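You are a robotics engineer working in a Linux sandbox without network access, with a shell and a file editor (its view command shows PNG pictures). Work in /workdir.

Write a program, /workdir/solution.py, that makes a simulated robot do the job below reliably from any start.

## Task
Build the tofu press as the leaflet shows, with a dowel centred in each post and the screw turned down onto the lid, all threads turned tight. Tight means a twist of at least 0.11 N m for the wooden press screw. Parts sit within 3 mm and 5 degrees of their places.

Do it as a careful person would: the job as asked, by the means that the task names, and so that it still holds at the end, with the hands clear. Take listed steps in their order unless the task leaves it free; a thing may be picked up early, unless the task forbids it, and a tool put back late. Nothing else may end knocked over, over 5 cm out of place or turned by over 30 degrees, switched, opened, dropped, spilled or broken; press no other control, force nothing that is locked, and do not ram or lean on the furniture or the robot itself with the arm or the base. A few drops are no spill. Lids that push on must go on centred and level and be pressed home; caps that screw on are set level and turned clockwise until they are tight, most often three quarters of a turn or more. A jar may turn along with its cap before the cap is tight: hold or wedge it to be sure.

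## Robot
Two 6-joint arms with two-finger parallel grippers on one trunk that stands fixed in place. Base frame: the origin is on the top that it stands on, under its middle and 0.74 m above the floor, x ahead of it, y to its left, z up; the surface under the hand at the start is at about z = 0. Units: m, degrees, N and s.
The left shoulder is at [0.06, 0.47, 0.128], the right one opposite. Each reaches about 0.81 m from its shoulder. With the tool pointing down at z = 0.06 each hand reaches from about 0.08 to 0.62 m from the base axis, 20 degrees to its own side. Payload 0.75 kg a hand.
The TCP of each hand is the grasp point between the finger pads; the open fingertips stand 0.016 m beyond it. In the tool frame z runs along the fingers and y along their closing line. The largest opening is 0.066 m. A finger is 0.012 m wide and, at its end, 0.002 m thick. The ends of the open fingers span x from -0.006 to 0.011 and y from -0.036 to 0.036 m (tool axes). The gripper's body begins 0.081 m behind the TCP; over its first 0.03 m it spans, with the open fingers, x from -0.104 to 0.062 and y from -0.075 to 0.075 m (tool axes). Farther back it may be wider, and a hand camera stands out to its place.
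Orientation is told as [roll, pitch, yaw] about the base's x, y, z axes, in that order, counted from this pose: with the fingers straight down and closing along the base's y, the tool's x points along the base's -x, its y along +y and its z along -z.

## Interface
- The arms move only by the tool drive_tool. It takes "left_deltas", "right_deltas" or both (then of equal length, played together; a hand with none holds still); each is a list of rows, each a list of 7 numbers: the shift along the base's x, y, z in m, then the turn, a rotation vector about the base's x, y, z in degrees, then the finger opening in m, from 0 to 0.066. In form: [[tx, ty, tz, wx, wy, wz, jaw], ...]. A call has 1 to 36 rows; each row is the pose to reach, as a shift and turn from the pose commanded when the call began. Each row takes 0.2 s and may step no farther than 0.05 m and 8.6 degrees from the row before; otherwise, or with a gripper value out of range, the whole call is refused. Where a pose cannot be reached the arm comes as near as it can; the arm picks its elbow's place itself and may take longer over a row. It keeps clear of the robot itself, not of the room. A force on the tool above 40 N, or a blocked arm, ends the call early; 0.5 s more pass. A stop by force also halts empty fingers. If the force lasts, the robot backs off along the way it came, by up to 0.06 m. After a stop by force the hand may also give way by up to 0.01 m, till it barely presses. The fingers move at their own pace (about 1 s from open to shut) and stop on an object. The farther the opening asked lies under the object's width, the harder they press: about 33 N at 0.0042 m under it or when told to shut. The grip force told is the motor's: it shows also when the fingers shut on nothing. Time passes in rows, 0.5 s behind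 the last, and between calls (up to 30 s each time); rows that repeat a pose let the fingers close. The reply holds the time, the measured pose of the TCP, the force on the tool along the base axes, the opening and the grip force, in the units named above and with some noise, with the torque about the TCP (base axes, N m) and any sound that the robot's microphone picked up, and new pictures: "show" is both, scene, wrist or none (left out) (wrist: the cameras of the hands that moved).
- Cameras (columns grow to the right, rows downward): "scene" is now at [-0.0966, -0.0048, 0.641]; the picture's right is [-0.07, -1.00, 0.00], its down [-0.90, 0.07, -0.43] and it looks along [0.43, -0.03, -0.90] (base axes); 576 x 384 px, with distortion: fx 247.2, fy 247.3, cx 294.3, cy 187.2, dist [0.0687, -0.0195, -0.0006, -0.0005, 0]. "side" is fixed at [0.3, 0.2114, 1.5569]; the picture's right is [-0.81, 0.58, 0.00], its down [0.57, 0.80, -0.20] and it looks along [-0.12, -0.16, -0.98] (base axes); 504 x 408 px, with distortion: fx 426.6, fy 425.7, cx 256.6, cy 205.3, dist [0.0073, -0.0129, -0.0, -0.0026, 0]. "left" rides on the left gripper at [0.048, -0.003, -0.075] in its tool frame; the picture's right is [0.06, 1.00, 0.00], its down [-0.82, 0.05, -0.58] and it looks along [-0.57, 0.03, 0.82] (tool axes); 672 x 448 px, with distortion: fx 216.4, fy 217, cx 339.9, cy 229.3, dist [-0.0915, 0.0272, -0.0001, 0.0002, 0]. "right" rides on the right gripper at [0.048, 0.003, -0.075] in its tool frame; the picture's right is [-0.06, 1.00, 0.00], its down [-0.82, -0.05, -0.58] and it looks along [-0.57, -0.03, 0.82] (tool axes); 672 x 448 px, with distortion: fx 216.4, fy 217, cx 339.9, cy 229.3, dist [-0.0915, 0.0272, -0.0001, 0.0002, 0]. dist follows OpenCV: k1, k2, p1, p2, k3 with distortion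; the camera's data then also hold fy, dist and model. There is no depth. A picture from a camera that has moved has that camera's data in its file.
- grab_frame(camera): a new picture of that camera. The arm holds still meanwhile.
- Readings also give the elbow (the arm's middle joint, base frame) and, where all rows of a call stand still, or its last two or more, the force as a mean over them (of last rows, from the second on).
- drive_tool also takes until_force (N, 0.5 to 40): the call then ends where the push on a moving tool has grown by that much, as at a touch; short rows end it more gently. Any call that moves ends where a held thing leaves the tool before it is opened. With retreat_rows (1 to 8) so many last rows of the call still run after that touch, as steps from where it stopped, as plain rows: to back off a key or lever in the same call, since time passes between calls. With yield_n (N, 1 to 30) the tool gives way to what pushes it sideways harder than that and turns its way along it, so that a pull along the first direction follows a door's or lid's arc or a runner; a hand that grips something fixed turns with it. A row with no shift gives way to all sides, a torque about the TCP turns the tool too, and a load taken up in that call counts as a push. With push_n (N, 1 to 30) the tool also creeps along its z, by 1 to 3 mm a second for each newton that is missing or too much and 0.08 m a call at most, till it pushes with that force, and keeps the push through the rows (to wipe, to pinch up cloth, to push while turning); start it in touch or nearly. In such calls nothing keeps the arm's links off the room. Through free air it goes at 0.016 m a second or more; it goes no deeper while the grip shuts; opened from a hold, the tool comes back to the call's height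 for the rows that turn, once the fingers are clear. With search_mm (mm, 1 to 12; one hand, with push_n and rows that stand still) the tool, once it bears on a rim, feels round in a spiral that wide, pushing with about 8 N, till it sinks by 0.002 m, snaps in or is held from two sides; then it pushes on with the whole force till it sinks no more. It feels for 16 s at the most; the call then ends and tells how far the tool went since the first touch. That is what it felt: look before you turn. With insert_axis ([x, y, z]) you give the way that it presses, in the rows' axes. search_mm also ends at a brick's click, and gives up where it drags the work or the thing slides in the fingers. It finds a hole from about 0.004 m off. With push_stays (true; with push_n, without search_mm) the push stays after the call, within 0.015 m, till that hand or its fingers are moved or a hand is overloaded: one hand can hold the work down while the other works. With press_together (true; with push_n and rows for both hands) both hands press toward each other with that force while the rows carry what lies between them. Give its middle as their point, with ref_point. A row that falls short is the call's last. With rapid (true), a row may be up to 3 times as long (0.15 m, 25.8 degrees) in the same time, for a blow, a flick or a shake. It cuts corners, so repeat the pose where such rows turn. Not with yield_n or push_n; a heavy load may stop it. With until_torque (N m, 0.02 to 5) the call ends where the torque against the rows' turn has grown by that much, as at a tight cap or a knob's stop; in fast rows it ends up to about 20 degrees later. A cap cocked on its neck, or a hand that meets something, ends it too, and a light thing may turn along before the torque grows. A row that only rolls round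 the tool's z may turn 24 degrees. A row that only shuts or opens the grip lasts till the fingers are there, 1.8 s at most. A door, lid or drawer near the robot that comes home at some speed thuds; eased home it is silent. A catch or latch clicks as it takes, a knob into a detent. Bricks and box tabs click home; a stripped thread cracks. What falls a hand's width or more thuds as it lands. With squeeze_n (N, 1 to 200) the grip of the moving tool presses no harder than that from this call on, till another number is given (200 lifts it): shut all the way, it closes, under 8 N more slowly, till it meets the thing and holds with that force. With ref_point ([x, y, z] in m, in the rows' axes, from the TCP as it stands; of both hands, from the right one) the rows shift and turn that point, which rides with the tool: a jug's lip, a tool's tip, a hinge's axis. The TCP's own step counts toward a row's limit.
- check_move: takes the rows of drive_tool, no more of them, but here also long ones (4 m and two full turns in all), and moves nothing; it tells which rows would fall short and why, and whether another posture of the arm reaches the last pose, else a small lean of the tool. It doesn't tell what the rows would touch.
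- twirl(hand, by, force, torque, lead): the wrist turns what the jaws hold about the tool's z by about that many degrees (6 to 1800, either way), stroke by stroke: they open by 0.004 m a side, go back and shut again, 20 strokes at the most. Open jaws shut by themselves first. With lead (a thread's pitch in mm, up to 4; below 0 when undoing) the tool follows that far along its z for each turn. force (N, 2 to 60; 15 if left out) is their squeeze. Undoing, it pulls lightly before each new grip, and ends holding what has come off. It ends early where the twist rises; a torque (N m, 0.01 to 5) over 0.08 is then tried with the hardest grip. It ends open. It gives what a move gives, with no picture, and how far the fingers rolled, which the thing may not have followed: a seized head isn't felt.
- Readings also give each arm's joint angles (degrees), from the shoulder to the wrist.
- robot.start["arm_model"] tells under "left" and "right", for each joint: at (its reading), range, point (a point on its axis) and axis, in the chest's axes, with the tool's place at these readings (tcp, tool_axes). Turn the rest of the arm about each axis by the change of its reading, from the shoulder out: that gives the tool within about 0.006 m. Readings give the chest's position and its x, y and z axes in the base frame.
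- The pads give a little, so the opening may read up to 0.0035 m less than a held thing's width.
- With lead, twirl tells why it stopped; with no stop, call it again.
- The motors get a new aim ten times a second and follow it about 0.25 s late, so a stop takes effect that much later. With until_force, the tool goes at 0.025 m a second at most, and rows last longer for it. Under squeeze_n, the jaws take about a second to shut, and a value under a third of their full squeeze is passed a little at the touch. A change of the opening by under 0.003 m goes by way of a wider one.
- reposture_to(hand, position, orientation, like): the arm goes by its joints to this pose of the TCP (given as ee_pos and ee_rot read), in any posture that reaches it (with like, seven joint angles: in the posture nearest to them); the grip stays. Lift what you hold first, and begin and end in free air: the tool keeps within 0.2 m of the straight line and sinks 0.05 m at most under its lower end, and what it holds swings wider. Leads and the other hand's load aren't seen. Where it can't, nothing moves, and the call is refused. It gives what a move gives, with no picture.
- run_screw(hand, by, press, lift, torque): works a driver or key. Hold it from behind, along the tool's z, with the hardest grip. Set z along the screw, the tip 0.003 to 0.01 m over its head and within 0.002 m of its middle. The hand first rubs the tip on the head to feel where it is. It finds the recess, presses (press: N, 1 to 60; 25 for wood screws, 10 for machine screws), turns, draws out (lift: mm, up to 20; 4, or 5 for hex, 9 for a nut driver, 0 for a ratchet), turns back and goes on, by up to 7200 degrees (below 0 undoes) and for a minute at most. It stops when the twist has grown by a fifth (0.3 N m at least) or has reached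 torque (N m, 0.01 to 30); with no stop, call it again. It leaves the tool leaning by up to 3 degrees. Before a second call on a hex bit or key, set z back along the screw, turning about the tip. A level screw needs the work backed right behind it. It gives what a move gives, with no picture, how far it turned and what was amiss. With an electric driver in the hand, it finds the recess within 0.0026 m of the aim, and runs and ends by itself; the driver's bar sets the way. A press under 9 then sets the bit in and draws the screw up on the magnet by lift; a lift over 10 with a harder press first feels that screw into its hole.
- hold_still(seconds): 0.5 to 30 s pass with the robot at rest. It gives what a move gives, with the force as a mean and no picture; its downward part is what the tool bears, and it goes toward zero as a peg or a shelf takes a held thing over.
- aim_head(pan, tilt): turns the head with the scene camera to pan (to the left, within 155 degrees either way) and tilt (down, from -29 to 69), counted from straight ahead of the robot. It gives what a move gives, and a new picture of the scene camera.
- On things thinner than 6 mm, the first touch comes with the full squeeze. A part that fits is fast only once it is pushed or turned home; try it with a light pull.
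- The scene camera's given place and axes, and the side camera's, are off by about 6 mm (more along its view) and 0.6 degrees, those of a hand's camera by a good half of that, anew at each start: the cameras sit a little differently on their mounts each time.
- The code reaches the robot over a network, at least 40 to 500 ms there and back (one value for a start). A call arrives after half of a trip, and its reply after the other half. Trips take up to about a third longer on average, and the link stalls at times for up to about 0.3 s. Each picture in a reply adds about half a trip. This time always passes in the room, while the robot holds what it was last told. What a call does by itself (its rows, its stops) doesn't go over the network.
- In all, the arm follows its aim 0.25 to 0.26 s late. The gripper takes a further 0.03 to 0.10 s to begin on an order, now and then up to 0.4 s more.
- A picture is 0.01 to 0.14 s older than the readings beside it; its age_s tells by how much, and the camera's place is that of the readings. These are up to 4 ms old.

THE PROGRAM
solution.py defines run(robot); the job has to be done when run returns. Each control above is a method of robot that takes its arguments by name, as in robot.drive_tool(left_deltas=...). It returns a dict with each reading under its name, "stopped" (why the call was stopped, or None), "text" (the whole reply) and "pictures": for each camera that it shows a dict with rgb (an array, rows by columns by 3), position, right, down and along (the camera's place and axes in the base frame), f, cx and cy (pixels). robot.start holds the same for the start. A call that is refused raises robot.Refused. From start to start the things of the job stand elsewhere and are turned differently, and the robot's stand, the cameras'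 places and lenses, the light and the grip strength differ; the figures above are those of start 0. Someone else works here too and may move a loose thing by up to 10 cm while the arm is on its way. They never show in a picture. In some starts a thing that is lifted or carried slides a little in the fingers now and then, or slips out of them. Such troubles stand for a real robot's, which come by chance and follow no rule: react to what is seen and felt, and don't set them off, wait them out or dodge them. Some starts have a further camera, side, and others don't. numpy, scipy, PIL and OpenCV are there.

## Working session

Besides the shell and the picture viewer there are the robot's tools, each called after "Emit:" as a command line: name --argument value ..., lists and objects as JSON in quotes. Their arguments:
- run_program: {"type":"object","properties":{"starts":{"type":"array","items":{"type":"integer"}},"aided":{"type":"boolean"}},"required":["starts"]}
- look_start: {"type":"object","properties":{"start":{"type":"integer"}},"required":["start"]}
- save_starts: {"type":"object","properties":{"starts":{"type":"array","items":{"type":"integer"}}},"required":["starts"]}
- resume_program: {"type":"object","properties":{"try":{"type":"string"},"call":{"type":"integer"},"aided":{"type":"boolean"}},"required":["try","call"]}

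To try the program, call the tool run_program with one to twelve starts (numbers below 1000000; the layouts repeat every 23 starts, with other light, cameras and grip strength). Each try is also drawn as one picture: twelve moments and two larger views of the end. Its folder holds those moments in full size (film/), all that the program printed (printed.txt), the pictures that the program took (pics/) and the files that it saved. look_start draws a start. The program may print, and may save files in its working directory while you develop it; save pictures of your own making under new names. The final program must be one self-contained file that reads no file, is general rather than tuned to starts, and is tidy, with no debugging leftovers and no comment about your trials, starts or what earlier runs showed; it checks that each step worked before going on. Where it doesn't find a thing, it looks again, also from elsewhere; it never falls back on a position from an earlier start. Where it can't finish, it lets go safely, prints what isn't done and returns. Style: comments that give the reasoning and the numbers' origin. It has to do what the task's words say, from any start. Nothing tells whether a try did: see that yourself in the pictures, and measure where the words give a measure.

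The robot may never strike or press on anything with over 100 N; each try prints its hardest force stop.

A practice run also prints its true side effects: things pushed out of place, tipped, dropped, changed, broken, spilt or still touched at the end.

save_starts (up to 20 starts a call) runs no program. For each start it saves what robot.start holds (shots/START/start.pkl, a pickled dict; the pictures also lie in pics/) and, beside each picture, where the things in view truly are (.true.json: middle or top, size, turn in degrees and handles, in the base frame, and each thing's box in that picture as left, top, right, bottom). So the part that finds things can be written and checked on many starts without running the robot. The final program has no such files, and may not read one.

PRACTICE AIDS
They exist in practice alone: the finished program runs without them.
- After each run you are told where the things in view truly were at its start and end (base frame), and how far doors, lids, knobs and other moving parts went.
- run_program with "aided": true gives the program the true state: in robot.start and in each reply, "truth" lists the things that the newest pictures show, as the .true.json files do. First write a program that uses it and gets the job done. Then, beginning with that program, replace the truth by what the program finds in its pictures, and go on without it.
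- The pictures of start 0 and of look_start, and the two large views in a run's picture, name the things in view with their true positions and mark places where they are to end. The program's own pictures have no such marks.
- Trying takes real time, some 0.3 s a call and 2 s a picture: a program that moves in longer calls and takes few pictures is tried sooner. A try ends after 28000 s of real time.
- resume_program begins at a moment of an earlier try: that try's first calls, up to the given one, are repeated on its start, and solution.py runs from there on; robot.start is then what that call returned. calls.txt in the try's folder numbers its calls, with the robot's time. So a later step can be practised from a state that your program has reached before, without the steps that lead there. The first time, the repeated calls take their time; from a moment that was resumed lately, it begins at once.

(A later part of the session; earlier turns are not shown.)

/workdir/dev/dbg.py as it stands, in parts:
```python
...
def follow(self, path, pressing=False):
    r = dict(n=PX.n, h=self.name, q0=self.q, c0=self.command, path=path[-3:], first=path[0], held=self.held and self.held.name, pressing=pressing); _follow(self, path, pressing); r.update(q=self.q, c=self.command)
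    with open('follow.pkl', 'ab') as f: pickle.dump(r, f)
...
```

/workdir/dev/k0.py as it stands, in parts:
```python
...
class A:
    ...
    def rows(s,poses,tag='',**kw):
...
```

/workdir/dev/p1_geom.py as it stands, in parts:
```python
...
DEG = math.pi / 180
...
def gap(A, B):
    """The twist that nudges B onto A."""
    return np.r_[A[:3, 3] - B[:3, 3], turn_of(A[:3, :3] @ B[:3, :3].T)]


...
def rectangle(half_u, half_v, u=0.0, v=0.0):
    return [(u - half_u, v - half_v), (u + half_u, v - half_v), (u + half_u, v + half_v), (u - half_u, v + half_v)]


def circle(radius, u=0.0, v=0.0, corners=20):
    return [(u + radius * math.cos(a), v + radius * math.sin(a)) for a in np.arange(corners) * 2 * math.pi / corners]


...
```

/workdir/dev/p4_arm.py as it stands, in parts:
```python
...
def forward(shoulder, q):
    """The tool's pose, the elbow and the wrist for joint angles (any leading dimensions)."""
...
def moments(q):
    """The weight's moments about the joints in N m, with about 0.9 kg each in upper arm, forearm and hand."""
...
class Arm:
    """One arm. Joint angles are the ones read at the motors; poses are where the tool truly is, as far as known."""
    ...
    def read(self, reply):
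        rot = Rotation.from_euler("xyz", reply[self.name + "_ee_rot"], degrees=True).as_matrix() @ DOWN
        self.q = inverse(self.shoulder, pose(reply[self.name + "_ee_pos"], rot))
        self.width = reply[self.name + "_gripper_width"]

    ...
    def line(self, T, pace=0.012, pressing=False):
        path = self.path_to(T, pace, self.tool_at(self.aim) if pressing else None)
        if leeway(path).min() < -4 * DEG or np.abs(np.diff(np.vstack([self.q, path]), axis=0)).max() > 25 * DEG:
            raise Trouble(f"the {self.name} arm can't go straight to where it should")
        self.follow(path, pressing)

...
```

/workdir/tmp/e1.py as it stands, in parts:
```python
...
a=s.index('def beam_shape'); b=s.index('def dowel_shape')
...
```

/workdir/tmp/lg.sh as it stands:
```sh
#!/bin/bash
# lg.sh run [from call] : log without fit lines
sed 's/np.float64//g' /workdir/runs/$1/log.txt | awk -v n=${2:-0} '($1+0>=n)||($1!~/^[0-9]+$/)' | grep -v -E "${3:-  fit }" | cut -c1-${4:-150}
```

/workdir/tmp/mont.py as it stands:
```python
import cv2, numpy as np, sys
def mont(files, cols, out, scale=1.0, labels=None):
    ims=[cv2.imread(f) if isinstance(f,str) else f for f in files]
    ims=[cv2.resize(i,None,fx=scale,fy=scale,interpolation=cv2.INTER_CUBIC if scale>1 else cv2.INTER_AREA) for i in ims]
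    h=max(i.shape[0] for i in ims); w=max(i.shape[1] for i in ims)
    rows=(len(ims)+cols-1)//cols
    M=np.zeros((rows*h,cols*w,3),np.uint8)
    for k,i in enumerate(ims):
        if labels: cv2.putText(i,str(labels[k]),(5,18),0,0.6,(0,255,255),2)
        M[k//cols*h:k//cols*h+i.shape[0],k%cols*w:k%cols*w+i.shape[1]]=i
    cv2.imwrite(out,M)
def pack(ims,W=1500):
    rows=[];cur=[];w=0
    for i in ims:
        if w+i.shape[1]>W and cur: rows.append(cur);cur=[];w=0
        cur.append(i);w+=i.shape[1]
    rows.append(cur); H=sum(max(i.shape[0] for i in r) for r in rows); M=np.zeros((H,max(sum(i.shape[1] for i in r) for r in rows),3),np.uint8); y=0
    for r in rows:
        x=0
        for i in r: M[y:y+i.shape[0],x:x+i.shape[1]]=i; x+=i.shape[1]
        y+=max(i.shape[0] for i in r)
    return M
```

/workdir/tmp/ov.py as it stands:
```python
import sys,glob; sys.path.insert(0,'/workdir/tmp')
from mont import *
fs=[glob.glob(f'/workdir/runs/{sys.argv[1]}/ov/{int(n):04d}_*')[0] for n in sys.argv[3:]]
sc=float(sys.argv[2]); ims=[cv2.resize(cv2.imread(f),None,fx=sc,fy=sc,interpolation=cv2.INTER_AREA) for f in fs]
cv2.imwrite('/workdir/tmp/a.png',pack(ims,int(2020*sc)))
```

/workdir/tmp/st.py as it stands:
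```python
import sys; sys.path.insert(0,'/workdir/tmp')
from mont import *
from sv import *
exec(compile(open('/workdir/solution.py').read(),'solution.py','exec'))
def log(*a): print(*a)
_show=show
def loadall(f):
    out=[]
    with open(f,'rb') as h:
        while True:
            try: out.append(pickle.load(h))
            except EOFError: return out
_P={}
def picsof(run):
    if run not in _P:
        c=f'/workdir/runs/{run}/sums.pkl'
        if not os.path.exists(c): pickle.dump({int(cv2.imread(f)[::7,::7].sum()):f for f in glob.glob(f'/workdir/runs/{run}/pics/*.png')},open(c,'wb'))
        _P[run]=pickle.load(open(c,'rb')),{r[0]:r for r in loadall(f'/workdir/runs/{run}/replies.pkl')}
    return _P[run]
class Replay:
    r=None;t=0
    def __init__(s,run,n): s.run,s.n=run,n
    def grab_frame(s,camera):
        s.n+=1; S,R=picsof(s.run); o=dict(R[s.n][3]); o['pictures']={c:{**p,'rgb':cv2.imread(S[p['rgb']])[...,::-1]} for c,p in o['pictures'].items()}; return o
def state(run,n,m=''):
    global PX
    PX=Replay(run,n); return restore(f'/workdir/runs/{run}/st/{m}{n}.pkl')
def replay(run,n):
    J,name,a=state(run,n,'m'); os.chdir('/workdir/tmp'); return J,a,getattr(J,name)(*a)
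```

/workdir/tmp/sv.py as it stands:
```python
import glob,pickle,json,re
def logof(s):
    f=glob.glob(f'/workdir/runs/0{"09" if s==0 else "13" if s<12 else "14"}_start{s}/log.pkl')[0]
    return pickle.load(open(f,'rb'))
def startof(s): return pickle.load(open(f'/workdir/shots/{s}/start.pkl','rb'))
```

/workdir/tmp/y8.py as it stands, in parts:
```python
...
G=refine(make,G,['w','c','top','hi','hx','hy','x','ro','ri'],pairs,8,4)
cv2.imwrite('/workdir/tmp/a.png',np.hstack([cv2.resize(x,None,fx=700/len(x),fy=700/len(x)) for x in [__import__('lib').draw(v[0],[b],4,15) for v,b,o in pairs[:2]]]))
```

Emit:
run_program --starts '[1,3,10]' --aided true

```text
start 1: the program ran to its end; ended at 794 s after 417 calls; force stops 0; side effects: tofu screw is still touched; picture: runs/021_start1/film.png
truly, at the start (base frame, m): tofu press base middle [0.359, 0.014, 0.02], turned 119.0 degrees; long mould side middle [0.475, 0.433, 0.04], turned -89.0 degrees; short mould side middle [0.35, 0.442, 0.038], turned -89.0 degrees; press post middle [0.293, -0.412, 0.092], turned -38.0 degrees; beam dowel middle [0.338, -0.24, 0.024], turned -97.0 degrees; long mould side middle [0.415, 0.432, 0.04], turned -89.0 degrees; short mould side middle [0.29, 0.441, 0.038], turned -89.0 degrees; press post middle [0.552, -0.248, 0.082], turned -127.0 degrees; beam dowel middle [0.329, -0.309, 0.024], turned -97.0 degrees; mould lid middle [0.166, 0.327, 0.038], turned 50.0 degrees; press beam middle [0.218, -0.379, 0.033], turned -92.0 degrees; wooden press screw middle [0.54, -0.411, 0.039], turned 32.0 degrees; blue draining board middle [0.381, 0.377, 0.011], turned -89.0 degrees; tofu press leaflet middle [0.625, 0.015, 0.133], turned -90.0 degrees; blue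 draining board middle [0.34, -0.342, 0.018], turned -97.0 degrees
truly, at the end (base frame, m): tofu press base middle [0.256, -0.001, 0.02], turned 180.0 degrees; long mould side middle [0.257, -0.047, 0.065], turned 0.0 degrees; short mould side middle [0.197, -0.002, 0.068], turned -90.0 degrees; press post middle [0.369, -0.001, 0.088], turned 0.0 degrees; beam dowel middle [0.144, -0.022, 0.146], turned -179.0 degrees; long mould side middle [0.257, 0.043, 0.065], turned 0.0 degrees; short mould side middle [0.318, -0.003, 0.068], turned -90.0 degrees; press post middle [0.144, 0.0, 0.088], turned 0.0 degrees; beam dowel middle [0.37, -0.023, 0.146], turned -179.0 degrees; mould lid middle [0.258, -0.004, 0.078], turned 180.0 degrees; press beam middle [0.257, 0.0, 0.135], turned 0.0 degrees; wooden press screw middle [0.541, -0.41, 0.039], turned 32.0 degrees; blue draining board middle [0.341, -0.341, 0.018], turned -97.0 degrees; blue draining board middle [0.38, 0.377, 0.011], turned -89.0 degrees; tofu press leaflet middle [0.625, 0.015, 0.133], turned -90.0 degrees

417 793s END cpu 100

start 3: the program ran to its end; ended at 555 s after 309 calls; force stops 0; side effects: none; picture: runs/021_start3/film.png
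truly, at the start (base frame, m): tofu press base middle [0.199, -0.027, 0.02], turned 5.0 degrees; long mould side middle [0.45, 0.437, 0.04], turned -90.0 degrees; short mould side middle [0.325, 0.448, 0.038], turned -90.0 degrees; press post middle [0.337, -0.421, 0.092], turned 104.0 degrees; beam dowel middle [0.354, -0.249, 0.024], turned -89.0 degrees; long mould side middle [0.39, 0.437, 0.04], turned -90.0 degrees; short mould side middle [0.265, 0.448, 0.038], turned -90.0 degrees; press post middle [0.349, -0.363, 0.092], turned 12.0 degrees; beam dowel middle [0.355, -0.319, 0.024], turned -89.0 degrees; mould lid middle [0.21, 0.218, 0.044], turned -44.0 degrees; press beam middle [0.271, -0.351, 0.033], turned -89.0 degrees; wooden press screw middle [0.162, -0.348, 0.039], turned 177.0 degrees; blue draining board middle [0.355, 0.383, 0.011], turned -90.0 degrees; blue draining board middle [0.371, -0.349, 0.018], turned -89.0 degrees; tofu press leaflet middle [0.629, 0.049, 0.133], turned -91.0 degrees
truly, at the end (base frame, m): tofu press base middle [0.237, -0.002, 0.02], turned 2.0 degrees; long mould side middle [0.239, -0.047, 0.065], turned 2.0 degrees; short mould side middle [0.177, -0.005, 0.068], turned 92.0 degrees; press post middle [0.125, -0.006, 0.088], turned -178.0 degrees; beam dowel middle [0.354, -0.249, 0.024], turned -89.0 degrees; long mould side middle [0.235, 0.042, 0.065], turned -178.0 degrees; short mould side middle [0.298, -0.001, 0.068], turned -87.0 degrees; press post middle [0.348, 0.002, 0.088], turned -178.0 degrees; beam dowel middle [0.355, -0.319, 0.024], turned -89.0 degrees; mould lid middle [0.237, -0.003, 0.078], turned -178.0 degrees; press beam middle [0.267, -0.352, 0.033], turned -89.0 degrees;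 wooden press screw middle [0.162, -0.348, 0.039], turned 177.0 degrees; blue draining board middle [0.371, -0.349, 0.018], turned -89.0 degrees; blue draining board middle [0.355, 0.383, 0.011], turned -90.0 degrees

309 555s END cpu 91

start 10: the program ran to its end; ended at 145 s after 56 calls; force stops 0; side effects: none; picture: runs/021_start10/film.png
truly, at the start (base frame, m): tofu press base middle [0.29, 0.034, 0.02], turned 12.0 degrees; long mould side middle [0.394, 0.48, 0.04], turned -88.0 degrees; short mould side middle [0.269, 0.486, 0.038], turned -88.0 degrees; press post middle [0.426, -0.348, 0.092], turned -36.0 degrees; beam dowel middle [0.29, -0.179, 0.024], turned -90.0 degrees; long mould side middle [0.334, 0.478, 0.04], turned -88.0 degrees; short mould side middle [0.209, 0.485, 0.038], turned -88.0 degrees; press post middle [0.414, -0.254, 0.092], turned -126.0 degrees; beam dowel middle [0.29, -0.249, 0.024], turned -90.0 degrees; mould lid middle [0.29, 0.236, 0.044], turned -83.0 degrees; press beam middle [0.205, -0.28, 0.033], turned -90.0 degrees; wooden press screw middle [0.441, -0.462, 0.039], turned -174.0 degrees; blue draining board middle [0.301, 0.422, 0.011], turned -88.0 degrees; tofu press leaflet middle [0.567, -0.01, 0.133], turned -94.0 degrees; blue draining board middle [0.305, -0.28, 0.018], turned -90.0 degrees
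truly, at the end (base frame, m): tofu press base middle [0.276, 0.005, 0.02], turned 2.0 degrees; long mould side middle [0.394, 0.48, 0.04], turned -88.0 degrees; short mould side middle [0.269, 0.486, 0.038], turned -88.0 degrees; press post middle [0.426, -0.348, 0.092], turned -36.0 degrees; beam dowel middle [0.29, -0.179, 0.024], turned -90.0 degrees; long mould side middle [0.334, 0.478, 0.04], turned -88.0 degrees; short mould side middle [0.209, 0.485, 0.038], turned -88.0 degrees; press post middle [0.414, -0.254, 0.092], turned -126.0 degrees; beam dowel middle [0.29, -0.249, 0.024], turned -90.0 degrees; mould lid middle [0.29, 0.236, 0.044], turned -83.0 degrees; press beam middle [0.205, -0.28, 0.033], turned -90.0 degrees; wooden press screw middle [0.441, -0.462, 0.039], turned -174.0 degrees; blue draining board middle [0.305, -0.28, 0.018], turned -90.0 degrees; tofu press leaflet middle [0.567, -0.01, 0.133], turned -94.0 degrees; blue draining board middle [0.301, 0.422, 0.011], turned -88.0 degrees

56 145s END cpu 57
```

```bash
cd /workdir; tmp/lg.sh 021_start1 46 '  fit |MARK|spot|grip|watch' 125 | cut -d' ' -f1,3- | head -90; tmp/lg.sh 021_start3 290 'MARK' 125 | tail -12;  tmp/lg.sh 021_start10 40 'MARK' 125 | tail -14
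```

```text
46 found beam ((0.74), array([ 214.38, -380.48,   32.88]), array([ 0.  , -0.02,  1.  ]))
46 found lid ((0.88), array([166.5 , 325.02,  37.58]), array([0.01, 0.01, 1.  ]))
46 found post ((0.81), array([ 289.9 , -414.15,   91.01]), array([-0.  ,  0.01,  1.  ]))
46 found post ((0.87), array([ 549.16, -251.27,   80.24]), array([-0.  ,  0.01,  1.  ]))
46 found long side ((0.81), array([415.78, 429.75,  42.05]), array([0.01, 0.01, 1.  ]))
46 found long side ((0.8), array([476.06, 429.62,  42.16]), array([ 0., -0.,  1.]))
46 found short side ((0.83), array([291.66, 439.18,  37.45]), array([-0.  , -0.02,  1.  ]))
46 found short side ((0.79), array([350.86, 439.39,  38.62]), array([0.01, 0.01, 1.  ]))
46 found screw ((0.91), array([ 536.74, -414.12,   39.31]), array([-0.01, -0.02,  1.  ]))
46 found dowel ((0.88), array([ 325.98, -311.97,   25.17]), array([-0.08,  0.  ,  1.  ]))
46 found dowel ((0.86), array([ 335.24, -242.55,   25.14]), array([-0.15, -0.  ,  0.99]))
51 at grasp base [-0.4 -0.0 0.1 | 0.1 0.2 0.5]
57 dragged left [2.7 2.6 -1.1 | 0.2 -0.7 0.6]
58 PLAN long side left 4.97 cost 0.0 [  0.   -45.05  45.  ]
63 at grasp long side [0.1 -1.0 0.1 | -0.1 -0.1 0.0]
72   off [0.7 0.9 33.5 | -0.2 -0.2 -0.1] [33.18 33.75] err [-0.5  0.9  0.5] 0.0087
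75   off [-0.3 -0.4 10.7 | -0.0 -0.0 0.2] [10.71 10.77] err [-0.5  0.6 -0.3] 0.0087
78   off [-0.7 0.4 0.4 | -0.2 -0.0 -0.1] [0.34 0.42] err [-0.9  0.3  0.4] 0.0087
83 SEAT long side [-0.2 0.4 0.4 | -0.2 -0.1 -0.1] err [-0.4  0.4  0.4]
87 PLAN long side left 4.81 cost 0.15 [ 0.   45.05 45.  ]
92 at grasp long side [-0.4 0.6 -0.3 | 0.2 -0.1 -0.1]
101   off [0.7 2.1 33.3 | -0.2 -0.5 0.0] [32.69 33.97] err [-0.1  0.2 -0.7] 0.0088
104   off [-0.8 0.4 9.0 | -0.1 0.0 0.2] [9.07 8.96] err [0.4 0.5 0. ] 0.0088
107   off [-0.7 0.7 -0.6 | -0.2 -0.1 -0.2] [-0.74 -0.39] err [-0.4  0.7 -0.6] 0.0088
112 SEAT long side [-0.6 0.5 -0.6 | -0.5 -0.3 -0.3] err [-0.4  0.6 -0.6]
115 PLAN short side left 4.85 cost 0.0 [60.   0.  47.5]
120 at grasp short side [-1.4 0.4 1.1 | 0.1 0.1 -0.2]
127   off [-0.8 1.4 65.6 | -0.7 0.1 0.4] [65.67 65.43] err [-0.4  0.3  0.2] 0.009
130   off [-1.4 -0.2 33.3 | 0.0 0.6 0.1] [33.83 32.87] err [-0.1 -0.1 -0. ] 0.009
133   off [0.3 -0.3 21.2 | -0.3 0.1 0.2] [21.28 21.13] err [-0.2  0.2 -0.2] 0.009
136   off [0.2 0.1 10.7 | -0.3 -0.1 -0.3] [10.59 10.75] err [-0.8  0.1 -0.6] 0.009
139   off [1.1 -0.4 -0.2 | 0.3 0.1 0.3] [-0.06 -0.27] err [-0.2  0.1 -0.7] 0.009
144 SEAT short side [-0.5 -1.1 0.0 | 0.4 -0.3 0.0] err [-0.1 -0.4 -0.5]
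146 PLAN short side left 4.73 cost 0.0 [-60.    0.   47.5]
151 at grasp short side [-0.8 0.6 1.3 | -0.2 0.1 0.3]
158   off [3.4 1.3 67.7 | -0.0 0.4 -0.6] [68.   67.31] err [-0.7  0.2 -1. ] 0.0088
161   off [0.1 -0.8 30.5 | 0.0 -0.1 0.0] [30.42 30.64] err [-0.3  0.2 -0.1] 0.0088
164   off [-0.7 0.4 22.5 | -0.0 -0.1 0.2] [22.43 22.52] err [ 0.1 -0.1 -0.3] 0.0088
167   off [0.4 0.4 8.6 | 0.2 -0.2 -0.0] [8.48 8.74] err [-0.6 -0.2 -0.5] 0.0088
170   off [-0.6 -0.7 0.4 | -0.6 0.1 0.2] [0.44 0.34] err [-0.3 -0.1 -0.8] 0.0088
175 SEAT short side [-1.2 -1.4 -0.3 | -0.3 0.1 -0.0] err [-0.4  0.2 -0.8]
177 PLAN lid left 4.7 cost 0.3 [ 0.   0.  57.5]
182 at grasp lid [-0.7 -0.7 0.5 | 0.2 0.2 -0.1]
190   off [-0.4 3.1 84.7 | 0.3 0.3 0.3] [85.   84.4  84.43 84.98] err [-0.5  1.   0. ] 0.0393
193   off [0.4 -0.8 60.0 | -0.0 0.3 -0.5] [60.31 59.6  59.97 59.95] err [-0.7  1.  -0.6] 0.0393
196   off [-1.2 1.2 49.9 | 0.0 0.1 -0.1] [49.93 49.79 49.85 49.87] err [-0.4  1.1 -0.7] 0.0393
199   off [0.6 -0.1 38.4 | 0.3 -0.1 -0.1] [38.32 38.43 38.16 38.59] err [-0.6  0.8 -0.1] 0.0393
202   off [0.4 -0.8 19.1 | -0.1 0.0 -0.2] [19.1  19.09 19.2  18.98] err [-0.9  1.1 -0.3] 0.0393
205   off [-0.6 1.3 -0.5 | -0.9 -0.0 0.1] [-0.52 -0.52  0.18 -1.22] err [-0.8  0.3 -1. ] 0.0393
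210 SEAT lid [-1.8 2.4 -0.5 | -0.8 -0.3 0.0] err [-0.8  0.4 -1. ]
212 PLAN post right 4.76 cost 0.15 [-111.8    0.    68.2]
218 at grasp post [-0.5 -0.2 0.9 | 0.3 -0.2 0.5]
226   off [-42.1 4.1 3.6 | -0.1 0.5 -0.1] [42.66 42.62] err [ 0.   1.4 -0.2] 0.0254
229   off [-36.5 2.4 -2.7 | 0.6 -0.4 -0.1] [36.12 36.06] err [-0.3  0.9 -0.5] 0.0254
232   off [-31.5 4.1 -3.7 | 0.8 0.1 -0.6] [31.82 31.43] err [-0.4  0.6 -0.5] 0.0254
236   off [-30.9 6.4 -2.5 | 1.0 0.6 -0.1] [31.54 31.44] err [ 0.3  0.9 -0.3] 0.0254
240   off [-27.9 -0.7 2.8 | -0.1 -0.9 1.5] [26.51 27.59] err [-0.7 -3.1  1. ] 0.0254
243   off [-18.7 1.2 -0.2 | 0.6 0.9 -0.8] [19.86 19.31] err [ 0.5  1.2 -0. ] 0.0254
247   off [-15.3 1.3 0.3 | 0.2 0.6 -0.7] [16.05 15.6 ] err [-0.1  0.3 -0.5] 0.0254
250   off [-0.1 0.9 -0.2 | 0.1 0.3 -0.3] [0.46 0.24] err [-0.9  0.9 -0. ] 0.0254
255 SEAT post [-0.2 0.2 -0.5 | 0.1 0.2 -0.3] err [-0.   0.2 -0.3]
258 PLAN post right 4.34 cost 0.3 [111.8   0.   68.2]
263 at grasp post [0.7 1.0 0.8 | -0.1 0.3 -0.0]
272   off [-47.6 0.5 6.7 | -0.8 0.5 -0.2] [48.19 48.08] err [-0.6  0.5 -0.1] 0.0255
275   off [-36.6 -1.1 -2.3 | -0.5 0.1 0.8] [36.48 37.04] err [-0.6  0.1 -0.1] 0.0255
278   off [-31.0 -0.7 -1.1 | 0.1 0.6 0.3] [31.43 31.61] err [-0.2  0.7  0.1] 0.0255
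282   off [-24.0 -0.1 0.5 | -0.2 0.3 -0.2] [24.32 24.19] err [0.8 0.1 0.7] 0.0255
285   off [-17.7 0.3 0.4 | 0.1 0.1 -0.2] [17.82 17.7 ] err [0.5 0.7 0.6] 0.0255
288   off [0.2 -0.5 0.0 | 0.2 -0.0 0.6] [-0.44 -0.03] err [0.6 0.5 0.2] 0.0255
293 SEAT post [0.3 -0.6 -0.0 | 0.3 0.0 0.5] err [0.5 0.6 0.2]
296 PLAN beam right 4.76 cost 0.0 [  0.    0.  115.2]
301 at grasp beam [0.1 0.5 0.2 | -0.0 0.1 0.2]
310   off [2.8 -2.0 74.8 | -0.2 -0.5 -0.1] [73.84 75.85] err [-1.2  0.4 -1. ] 0.0434
313   off [0.4 -0.7 51.1 | -0.5 0.0 0.1] [51.19 51.02] err [-1.   0.1 -1.2] 0.0434
316   off [-0.9 0.7 46.9 | 0.2 0.4 -0.4] [47.63 46.19] err [-1.7  0.5 -1.6] 0.0434
320   off [-1.1 -1.7 45.7 | -0.4 -0.1 -0.5] [45.46 45.9 ] err [-1.1  0.2 -1.9] 0.0434
323   off [-0.3 0.2 36.7 | 0.5 -0.1 0.1] [36.44 36.97] err [-1.6  0.5 -1.9] 0.0434
326   off [0.9 -0.5 12.7 | 0.4 -0.1 -0.5] [12.42 12.95] err [-0.9 -0.4 -1.6] 0.0434
329   off [0.7 -0.0 -0.2 | 0.2 0.2 -0.2] [ 0.25 -0.56] err [-1.4  0.2 -1.4] 0.0434
334 SEAT beam [2.2 0.5 -1.3 | 0.1 0.2 0.3] err [-1.2 -0.5 -1.1]
339 PLAN dowel right 3.85 cost 0.0 [112.   0. 128.]
345 at grasp dowel [-0.9 -1.2 0.6 | 0.2 0.1 -0.4]
353   off [-1.3 -62.1 8.3 | -1.5 0.1 -1.1] [62.15 62.15] err [-0.4  1.7 -0.5] 0.0104
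356   off [-2.2 -51.9 1.3 | -2.0 0.3 -0.2] [51.89 51.91] err [-0.6 -0.6 -0.8] 0.0104
359   off [-0.4 -40.8 0.1 | -0.1 -0.1 0.1] [40.79 40.79] err [ 0.1 -2.3 -0.1] 0.0104
362   off [0.2 -33.2 0.1 | 0.2 0.1 0.1] [33.22 33.22] err [-0.5 -0.9 -0.2] 0.0104
365   off [0.6 -21.1 -0.0 | -0.6 -0.4 0.5] [21.04 21.04] err [ 0.4 -0.5 -0.3] 0.0104
370 SEAT dowel [0.5 -19.9 -2.9 | 0.1 -0.4 1.5] err [ 0.5 -0.1 -0.9]
373 PLAN dowel right 3.5 cost 0.15 [-112.    0.  128.]
379 at grasp dowel [-0.1 -0.1 0.4 | -0.0 0.2 -0.2]
    self.see_grip(arm)
    ~~~~~~~~~~~~~^^^^^
  File "solution.py", line 2069, in g
    return f(self, *a, **k)
  File "solution.py", line 1653, in see_grip
    self.check_hold(arm)
    ~~~~~~~~~~~~~~~^^^^^
  File "solution.py", line 1647, in check_hold
    raise Trouble(f"the {part.name} isn't in the hand")
<run_path>.Trouble: the beam isn't in the hand

309 555s END cpu 91
51 135s at grasp base [-0.0 1.1 -1.4 | -0.2 -0.2 -0.5]
53 140s    ! drive_tool stopped in row 10 (right hand): the held thing left the tool; the commanded pose is now the measured 
56 145s   ~~~~~~~~~~^^^^^^^^^^^^^^^^^^^^^^^^^^^^^^^^^^^^^^^^^^^^^^^^^^^^^^^^^^^^^^^^^^^^^^^^^^^^^^^^^^^^
  File "solution.py", line 2041, in follow
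    r = dict(n=PX.n, h=self.name, q0=self.q, c0=self.command, path=path[-3:], first=path[0], held=self.held and self.held.nam
                                                                                                                             
  File "solution.py", line 725, in follow
    self.send(commands)
    ~~~~~~~~~^^^^^^^^^^
  File "solution.py", line 708, in send
    raise Trouble(f"the {self.name} hand stopped: {reply['stopped'] or 'out of reach'}")
<run_path>.Trouble: the right hand stopped: stopped in row 10 (right hand): the held thing left the tool; the commanded pose 

56 145s END cpu 57
```

```bash
cd /workdir; cat > tmp/z1.py <<'EOF'
exec(open('/workdir/tmp/st.py').read())
F=loadall('/workdir/runs/021_start1/follow.pkl')
for r in F:
    if 222<=r['n']<=290 or 305<r['n']<330:
        if r['held']: print(r['n'],r['held'][:4],'P' if r['pressing'] else ' ','move',np.round((r['path'][-1]-r['q0'])/DEG,2)[[0,1,2,4]],'err',np.round((r['q']-r['path'][-1])/DEG,2)[[0,1,2,4]],'c-q',np.round((r['c']-r['q']+Arm.DROOP*moments(r['q']))/DEG,2)[[0,1,2,4]], np.round(gap(forward(np.zeros(3),r['q'])[0],forward(np.zeros(3),r['path'][-1])[0])[:3]*1e3,1))
for run,ns in (('021_start3',range(302,310)),('021_start10',range(49,57))):
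  for r in loadall(f'/workdir/runs/{run}/replies.pkl'):
    if r[0] in ns and r[1]!='grab_frame': print(r[0],r[3]['right_gripper_width'],r[3]['right_finger_force'],r[3]['right_contact_force'],r[3]['right_ee_pos'],r[3]['right_ee_rot'],r[3]['stopped'])
EOF
python3 tmp/z1.py;  tmp/lg.sh 021_start3 295 'MARK' 125 | head -6
```

```text
226 post   move [ 0.52  0.46 -0.16  0.02] err [-0.1  -0.1   0.59 -0.2 ] c-q [ 0.18  1.37 -1.29  0.77] [ 0.2 -1.6 -2.4]
229 post   move [ 1.07 -2.49  3.99 -2.35] err [-0.6   0.57 -0.35  0.04] c-q [ 0.79 -1.23  0.65 -0.25] [ 6.4 -3.2 -3.8]
232 post P move [ 0.6  -0.57  0.35 -0.04] err [-0.48 -0.14  0.62 -0.24] c-q [ 0.4  -0.52 -0.32  0.45] [ 5.3 -5.6 -2.7]
236 post P move [ 0.48  0.14 -0.62  0.24] err [-0.15 -0.83  0.89 -0.3 ] c-q [ 0.06  0.16 -0.59  0.51] [ 1.5 -3.9  2.7]
240 post   move [ 1.51 -3.04  5.81 -3.71] err [-0.36  0.53 -0.94  0.45] c-q [ 0.45 -1.18  1.23 -0.66] [ 3.8 -0.3  0.1]
243 post P move [ 0.36 -0.53  0.94 -0.45] err [ 0.   -0.52  0.65 -0.32] c-q [-0.09 -0.13 -0.36  0.53] [ 0.7 -2.4  1. ]
247 post   move [ 1.41 -2.13  3.68 -1.47] err [-0.3   0.2  -0.21  0.01] c-q [ 0.39 -0.84  0.51 -0.22] [ 3.1 -1.1 -0.7]
264 post   move [ 0.   -0.98 -6.05  6.13] err [-0.01  0.54 -0.25  0.25] c-q [-0.14 -1.16 -0.05 -0.03] [ 0.1  0.5 -3.9]
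266 post   move [ 49.4  -24.28  40.47 -37.23] err [ 0.37 -0.06  0.21  0.05] c-q [-0.45  0.59 -0.51 -0.27] [-2.9 -1.  -1. ]
272 post   move [-1.39  0.01  1.64 -2.44] err [-0.34  0.2   0.   -0.11] c-q [-0.04  0.39  0.29 -0.16] [ 1.4  0.3 -1.3]
275 post   move [-1.47 -0.04 -0.25 -0.16] err [ 0.48  0.06  0.21 -0.04] c-q [-0.57 -0.59 -0.51 -0.17] [-5.3 -0.1 -1.7]
278 post P move [-0.48 -0.06 -0.21  0.04] err [-0.16  0.22 -0.27 -0.11] c-q [ 0.07 -0.74 -0.03  0.33] [1.8 1.5 0.2]
282 post   move [-1.26  0.13  0.01 -0.28] err [ 0.28  0.01 -0.05  0.15] c-q [-0.37  0.52  0.02 -0.36] [-3.1  0.3  0. ]
285 post   move [-3.14  0.68 -0.85  0.64] err [ 0.34 -0.17  0.16  0.  ] c-q [-0.71  0.7  -0.45  0.21] [-2.6 -0.4  0.3]
310 beam   move [ 0.16 -0.78  4.97 -4.16] err [ 0.09  0.54 -0.04  0.06] c-q [ 0.12 -1.16  0.33 -0.28] [ 0.5  0.3 -4.6]
313 beam   move [ 0.01 -0.56  2.32 -2.19] err [-0.05  0.23 -0.89  0.66] c-q [ 0.17 -1.39  1.22 -0.93] [-1.   1.   2.7]
316 beam P move [ 0.05 -0.23  0.89 -0.66] err [ 0.25 -0.28  0.21  0.37] c-q [-0.33 -0.88  0.12 -0.58] [-2.2 -1.5  1.4]
320 beam   move [-0.15 -0.06  2.34 -2.6 ] err [-0.11 -0.13 -0.3   0.08] c-q [-0.23 -0.76  0.6  -0.65] [0.4 0.4 2.7]
323 beam   move [-0.    0.2   3.62 -3.33] err [-0.09 -0.01  0.48 -0.66] c-q [-0.14  0.64  0.12  0.09] [ 1.8 -0.1 -2.4]
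326 beam   move [ 0.14  0.5   2.16 -2.2 ] err [-0.16 -0.14 -0.15  0.18] c-q [ 0.24  0.77  0.45 -0.39] [ 0.8 -0.4  2. ]
302 0.0622 0.0 [7.0, 2.7, 1.2] [0.2697, -0.3454, 0.1021] [1.7, -3.1, 81.7] None
304 0.0622 0.1 [0.6, -0.5, 4.6] [0.2679, -0.3461, 0.0619] [2.2, -3.1, 81.6] None
306 0.0622 0.1 [2.5, 1.2, 4.7] [0.2683, -0.3468, 0.0392] [2.6, -2.6, 80.8] None
307 0.0433 32.6 [3.0, 1.8, 5.7] [0.2679, -0.3467, 0.0386] [2.6, -2.7, 80.5] None
308 0.0319 0.0 [0.7, 1.4, -6.1] [0.2673, -0.3469, 0.0788] [2.8, -3.1, 80.6] None
49 0.0409 0.0 [2.2, 2.6, 5.2] [0.305, -0.0271, 0.0778] [2.6, -0.4, 13.9] None
51 0.0409 0.1 [1.5, 1.8, 5.6] [0.3042, -0.0259, 0.0558] [2.5, -0.6, 14.7] None
52 0.0341 32.3 [-0.5, -2.9, 6.3] [0.3046, -0.0264, 0.0548] [2.3, -0.6, 14.5] None
53 0.0 18.8 [-5.2, -11.9, -1.7] [0.255, -0.0701, 0.0588] [2.6, 0.1, 1.5] stopped in row 10 (right hand): the held thing left the tool; the commanded pose is now the measured one
54 0.0 19.1 [-1.2, -3.5, -4.7] [0.2559, -0.068, 0.061] [3.0, 0.0, 1.5] None
55 0.0415 0.0 [0.7, 0.5, -2.4] [0.2565, -0.068, 0.0616] [3.0, -0.2, 1.6] None
56 0.0415 0.0 [0.9, 1.6, -8.2] [0.257, -0.0654, 0.1251] [3.6, -0.3, 1.7] None
299 531s   fit watcher 0.79 0 [-0.3 -0.3 1.0 | -0.7 0.3 -0.2]
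299 531s   fit own 0.68 4 [0.7 1.2 5.7 | -0.8 0.5 0.2]
299 531s   fit base 0.79/26+218 long  0.87/178+93 long  0.89/128+189 short 0.79/117+103 short 0.89/83+83 lid 0.84/110+77 post
299 531s SEAT post [-0.2 0.2 -0.1 | 0.0 -0.2 0.2] err [ 0.4 -0.1  0.1]
301 543s PLAN beam right 4.83 cost 0.0 [  0.    0.  115.2]
303 547s spot beam 0.81 [-1.7 -0.0 -0.5 | 0.4 0.7 0.3]
```

```bash
cd /workdir; cat > tmp/z1.py <<'EOF'
exec(open('/workdir/tmp/st.py').read())
W,H=330,200; rows=[]
for run in ('021_start1','021_start3'):
  F=loadall(f'/workdir/runs/{run}/follow.pkl')
  for h in ('left','right'):
    ims=[]
    for j in range(6):
        im=np.full((H,W,3),255,np.uint8); cv2.line(im,(0,H//2),(W,H//2),(200,200,200))
        for k in(-1,1): cv2.line(im,(0,H//2+k*50),(W,H//2+k*50),(230,230,230))
        for r in F:
            if r['h']!=h: continue
            mv=(r['path'][-1]-r['path'][0 if len(r['path'])>1 else 0]) if len(r['path'])>1 else r['path'][-1]-r['q0']
            tot=(r['q']-r['q0'])[j]/DEG; y=(r['c']-r['q']+Arm.DROOP*moments(r['q']))[j]/DEG
            if abs(tot)<0.3 or mv[j]*tot<0: continue
            cv2.circle(im,(int(r['n']/420*W),int(H/2-50*y)),2,(0,0,255) if tot>0 else (255,0,0),1 if r['held'] else -1)
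        cv2.putText(im,f'{run[4:]} {h} j{j}',(2,12),0,.4,(0,0,0)); cv2.rectangle(im,(0,0),(W,H),(0,0,0)); ims.append(im)
    rows.append(np.hstack(ims))
cv2.imwrite('/workdir/tmp/a.png',np.vstack(rows))
EOF
python3 tmp/z1.py
```

```text
(no output)
```

View /workdir/tmp/a.png

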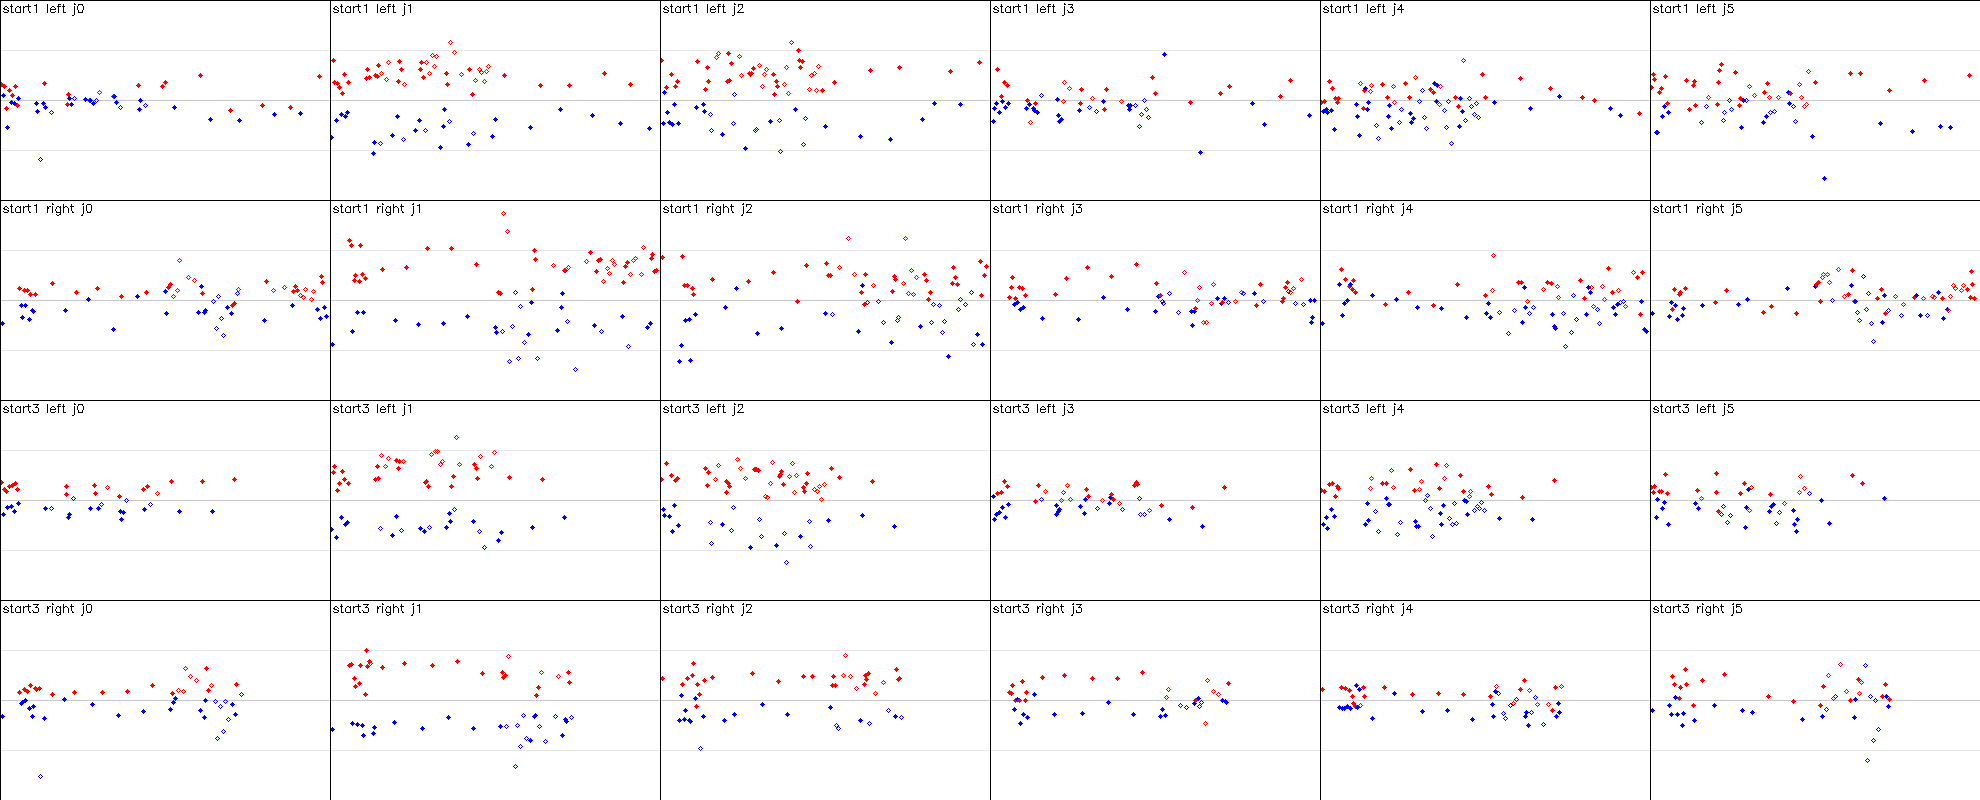

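```bash
cd /workdir; tmp/lg.sh 021_start1 379 '  fit ' 125 | cut -d' ' -f1,3- | grep -v '^ ' | tail -22; ls runs/021_start1/st | grep -v m | sort -n | tr '\n' ' '; ls runs/021_start1/ov | tail -4; python3 tmp/ov.py 021_start1 0.7 370 $(ls runs/021_start1/ov | tail -2 | cut -c1-4)
```

```text
379 at grasp dowel [-0.1 -0.1 0.4 | -0.0 0.2 -0.2]
382 grip dowel 0.71 [-0.2 -0.2 -0.5 | -0.0 -1.0 0.1] 0.0107
383 MARK carried
384 watch 48 11.33 [-78.44  16.36  75.75  35.36  69.23 -64.9 ]
386   off [3.4 -60.6 7.7 | -0.2 -0.5 0.0] [60.59 60.59] err [-1.  -1.1 -1. ] 0.0107
389   off [1.0 -53.0 3.0 | 1.3 -0.4 0.3] [52.99 53.  ] err [-0.3 -0.6 -0.5] 0.0107
392   off [0.8 -44.6 0.2 | -0.7 -0.0 -0.0] [44.63 44.63] err [-0.1 -0.2 -0.8] 0.0107
396   off [-0.5 -39.1 0.5 | -0.8 -0.2 0.2] [39.09 39.09] err [ 0.4 -1.1  0.2] 0.0107
399   off [0.7 -31.1 1.0 | 0.8 -0.5 0.0] [31.07 31.08] err [ 0.3 -1.4  0.1] 0.0107
402   off [-0.2 -21.8 1.4 | -0.9 -0.2 0.7] [21.8 21.8] err [ 1.1 -1.9  0.4] 0.0107
407 SEAT dowel [1.0 -20.8 -1.7 | -0.1 -0.3 0.0] err [ 1.  -1.2  0.3]
409 MARK screw
409 PLAN screw right 4.85 cost 0.15 [  0.   0. 134.]
411 spot screw 0.7 [-0.4 1.2 -2.0 | -0.6 0.2 -0.8]
413 spot screw 0.72 [0.3 -0.0 -0.5 | 0.1 -0.1 -0.1]
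415 spot screw 0.75 [-0.3 -0.0 0.5 | 0.0 0.1 -0.1]
416 at grasp screw [0.2 1.8 -0.9 | -0.2 -0.0 -0.2]
417 width 0.0425
417 Traceback (most recent call last):
<run_path>.Trouble: screw isn't in the hand

417 END cpu 100
46.pkl 58.pkl 67.pkl 87.pkl 97.pkl 115.pkl 124.pkl 146.pkl 155.pkl 177.pkl 187.pkl 212.pkl 222.pkl 258.pkl 268.pkl 296.pkl 305.pkl 339.pkl 349.pkl 373.pkl 383.pkl 409.pkl 0407_fit.jpg
0411_spot.jpg
0413_spot.jpg
0415_spot.jpg
```

View /workdir/tmp/a.png

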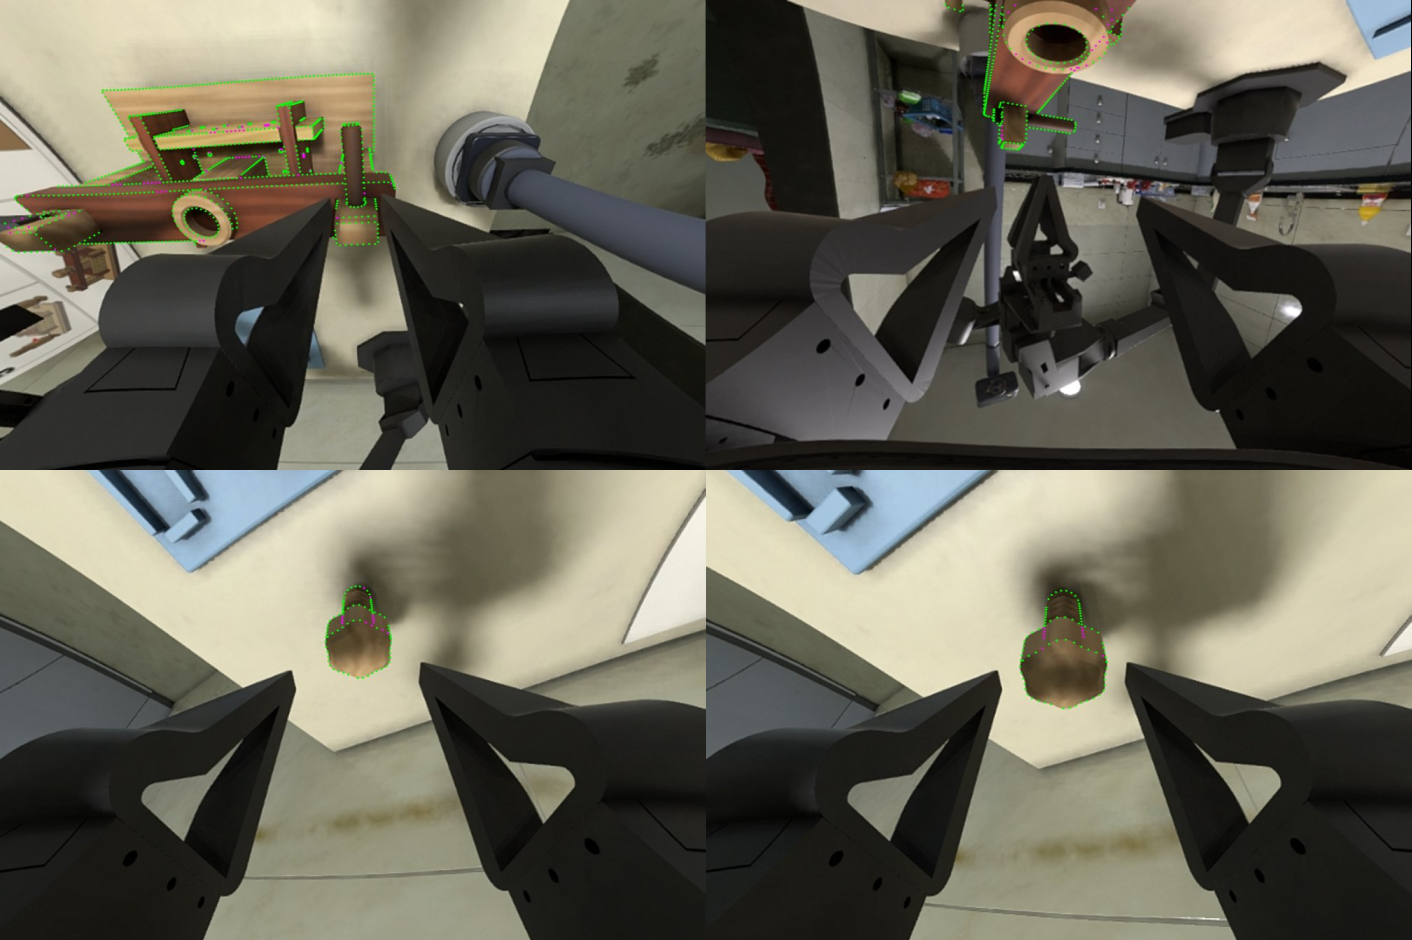

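```bash
cd /workdir; cat > tmp/z2.py <<'EOF'
exec(open('/workdir/tmp/st.py').read())
S,R=picsof('021_start1')
ims=[]
for n in (411,415):
    p=list(R[n][3]['pictures'].values())[0]; im=cv2.imread(S[p['rgb']]); ims.append(cv2.resize(cv2.convertScaleAbs(im[90:250,270:410],alpha=1.6),None,fx=4,fy=4,interpolation=cv2.INTER_CUBIC))
cv2.imwrite('/workdir/tmp/a.png',np.hstack(ims))
print([t for t in R[415][3]['truth'] if 'screw' in t['name']])
EOF
python3 tmp/z2.py; ls runs/004_start0/pics | wc -l
```

```text
[{'name': 'wooden press screw', 'centre': [0.54, -0.411, 0.039], 'size': [0.044, 0.044, 0.078], 'yaw': 32.0, 'tilt': 0, 'foot_top_z': [0.0, 0.078]}]
46
```

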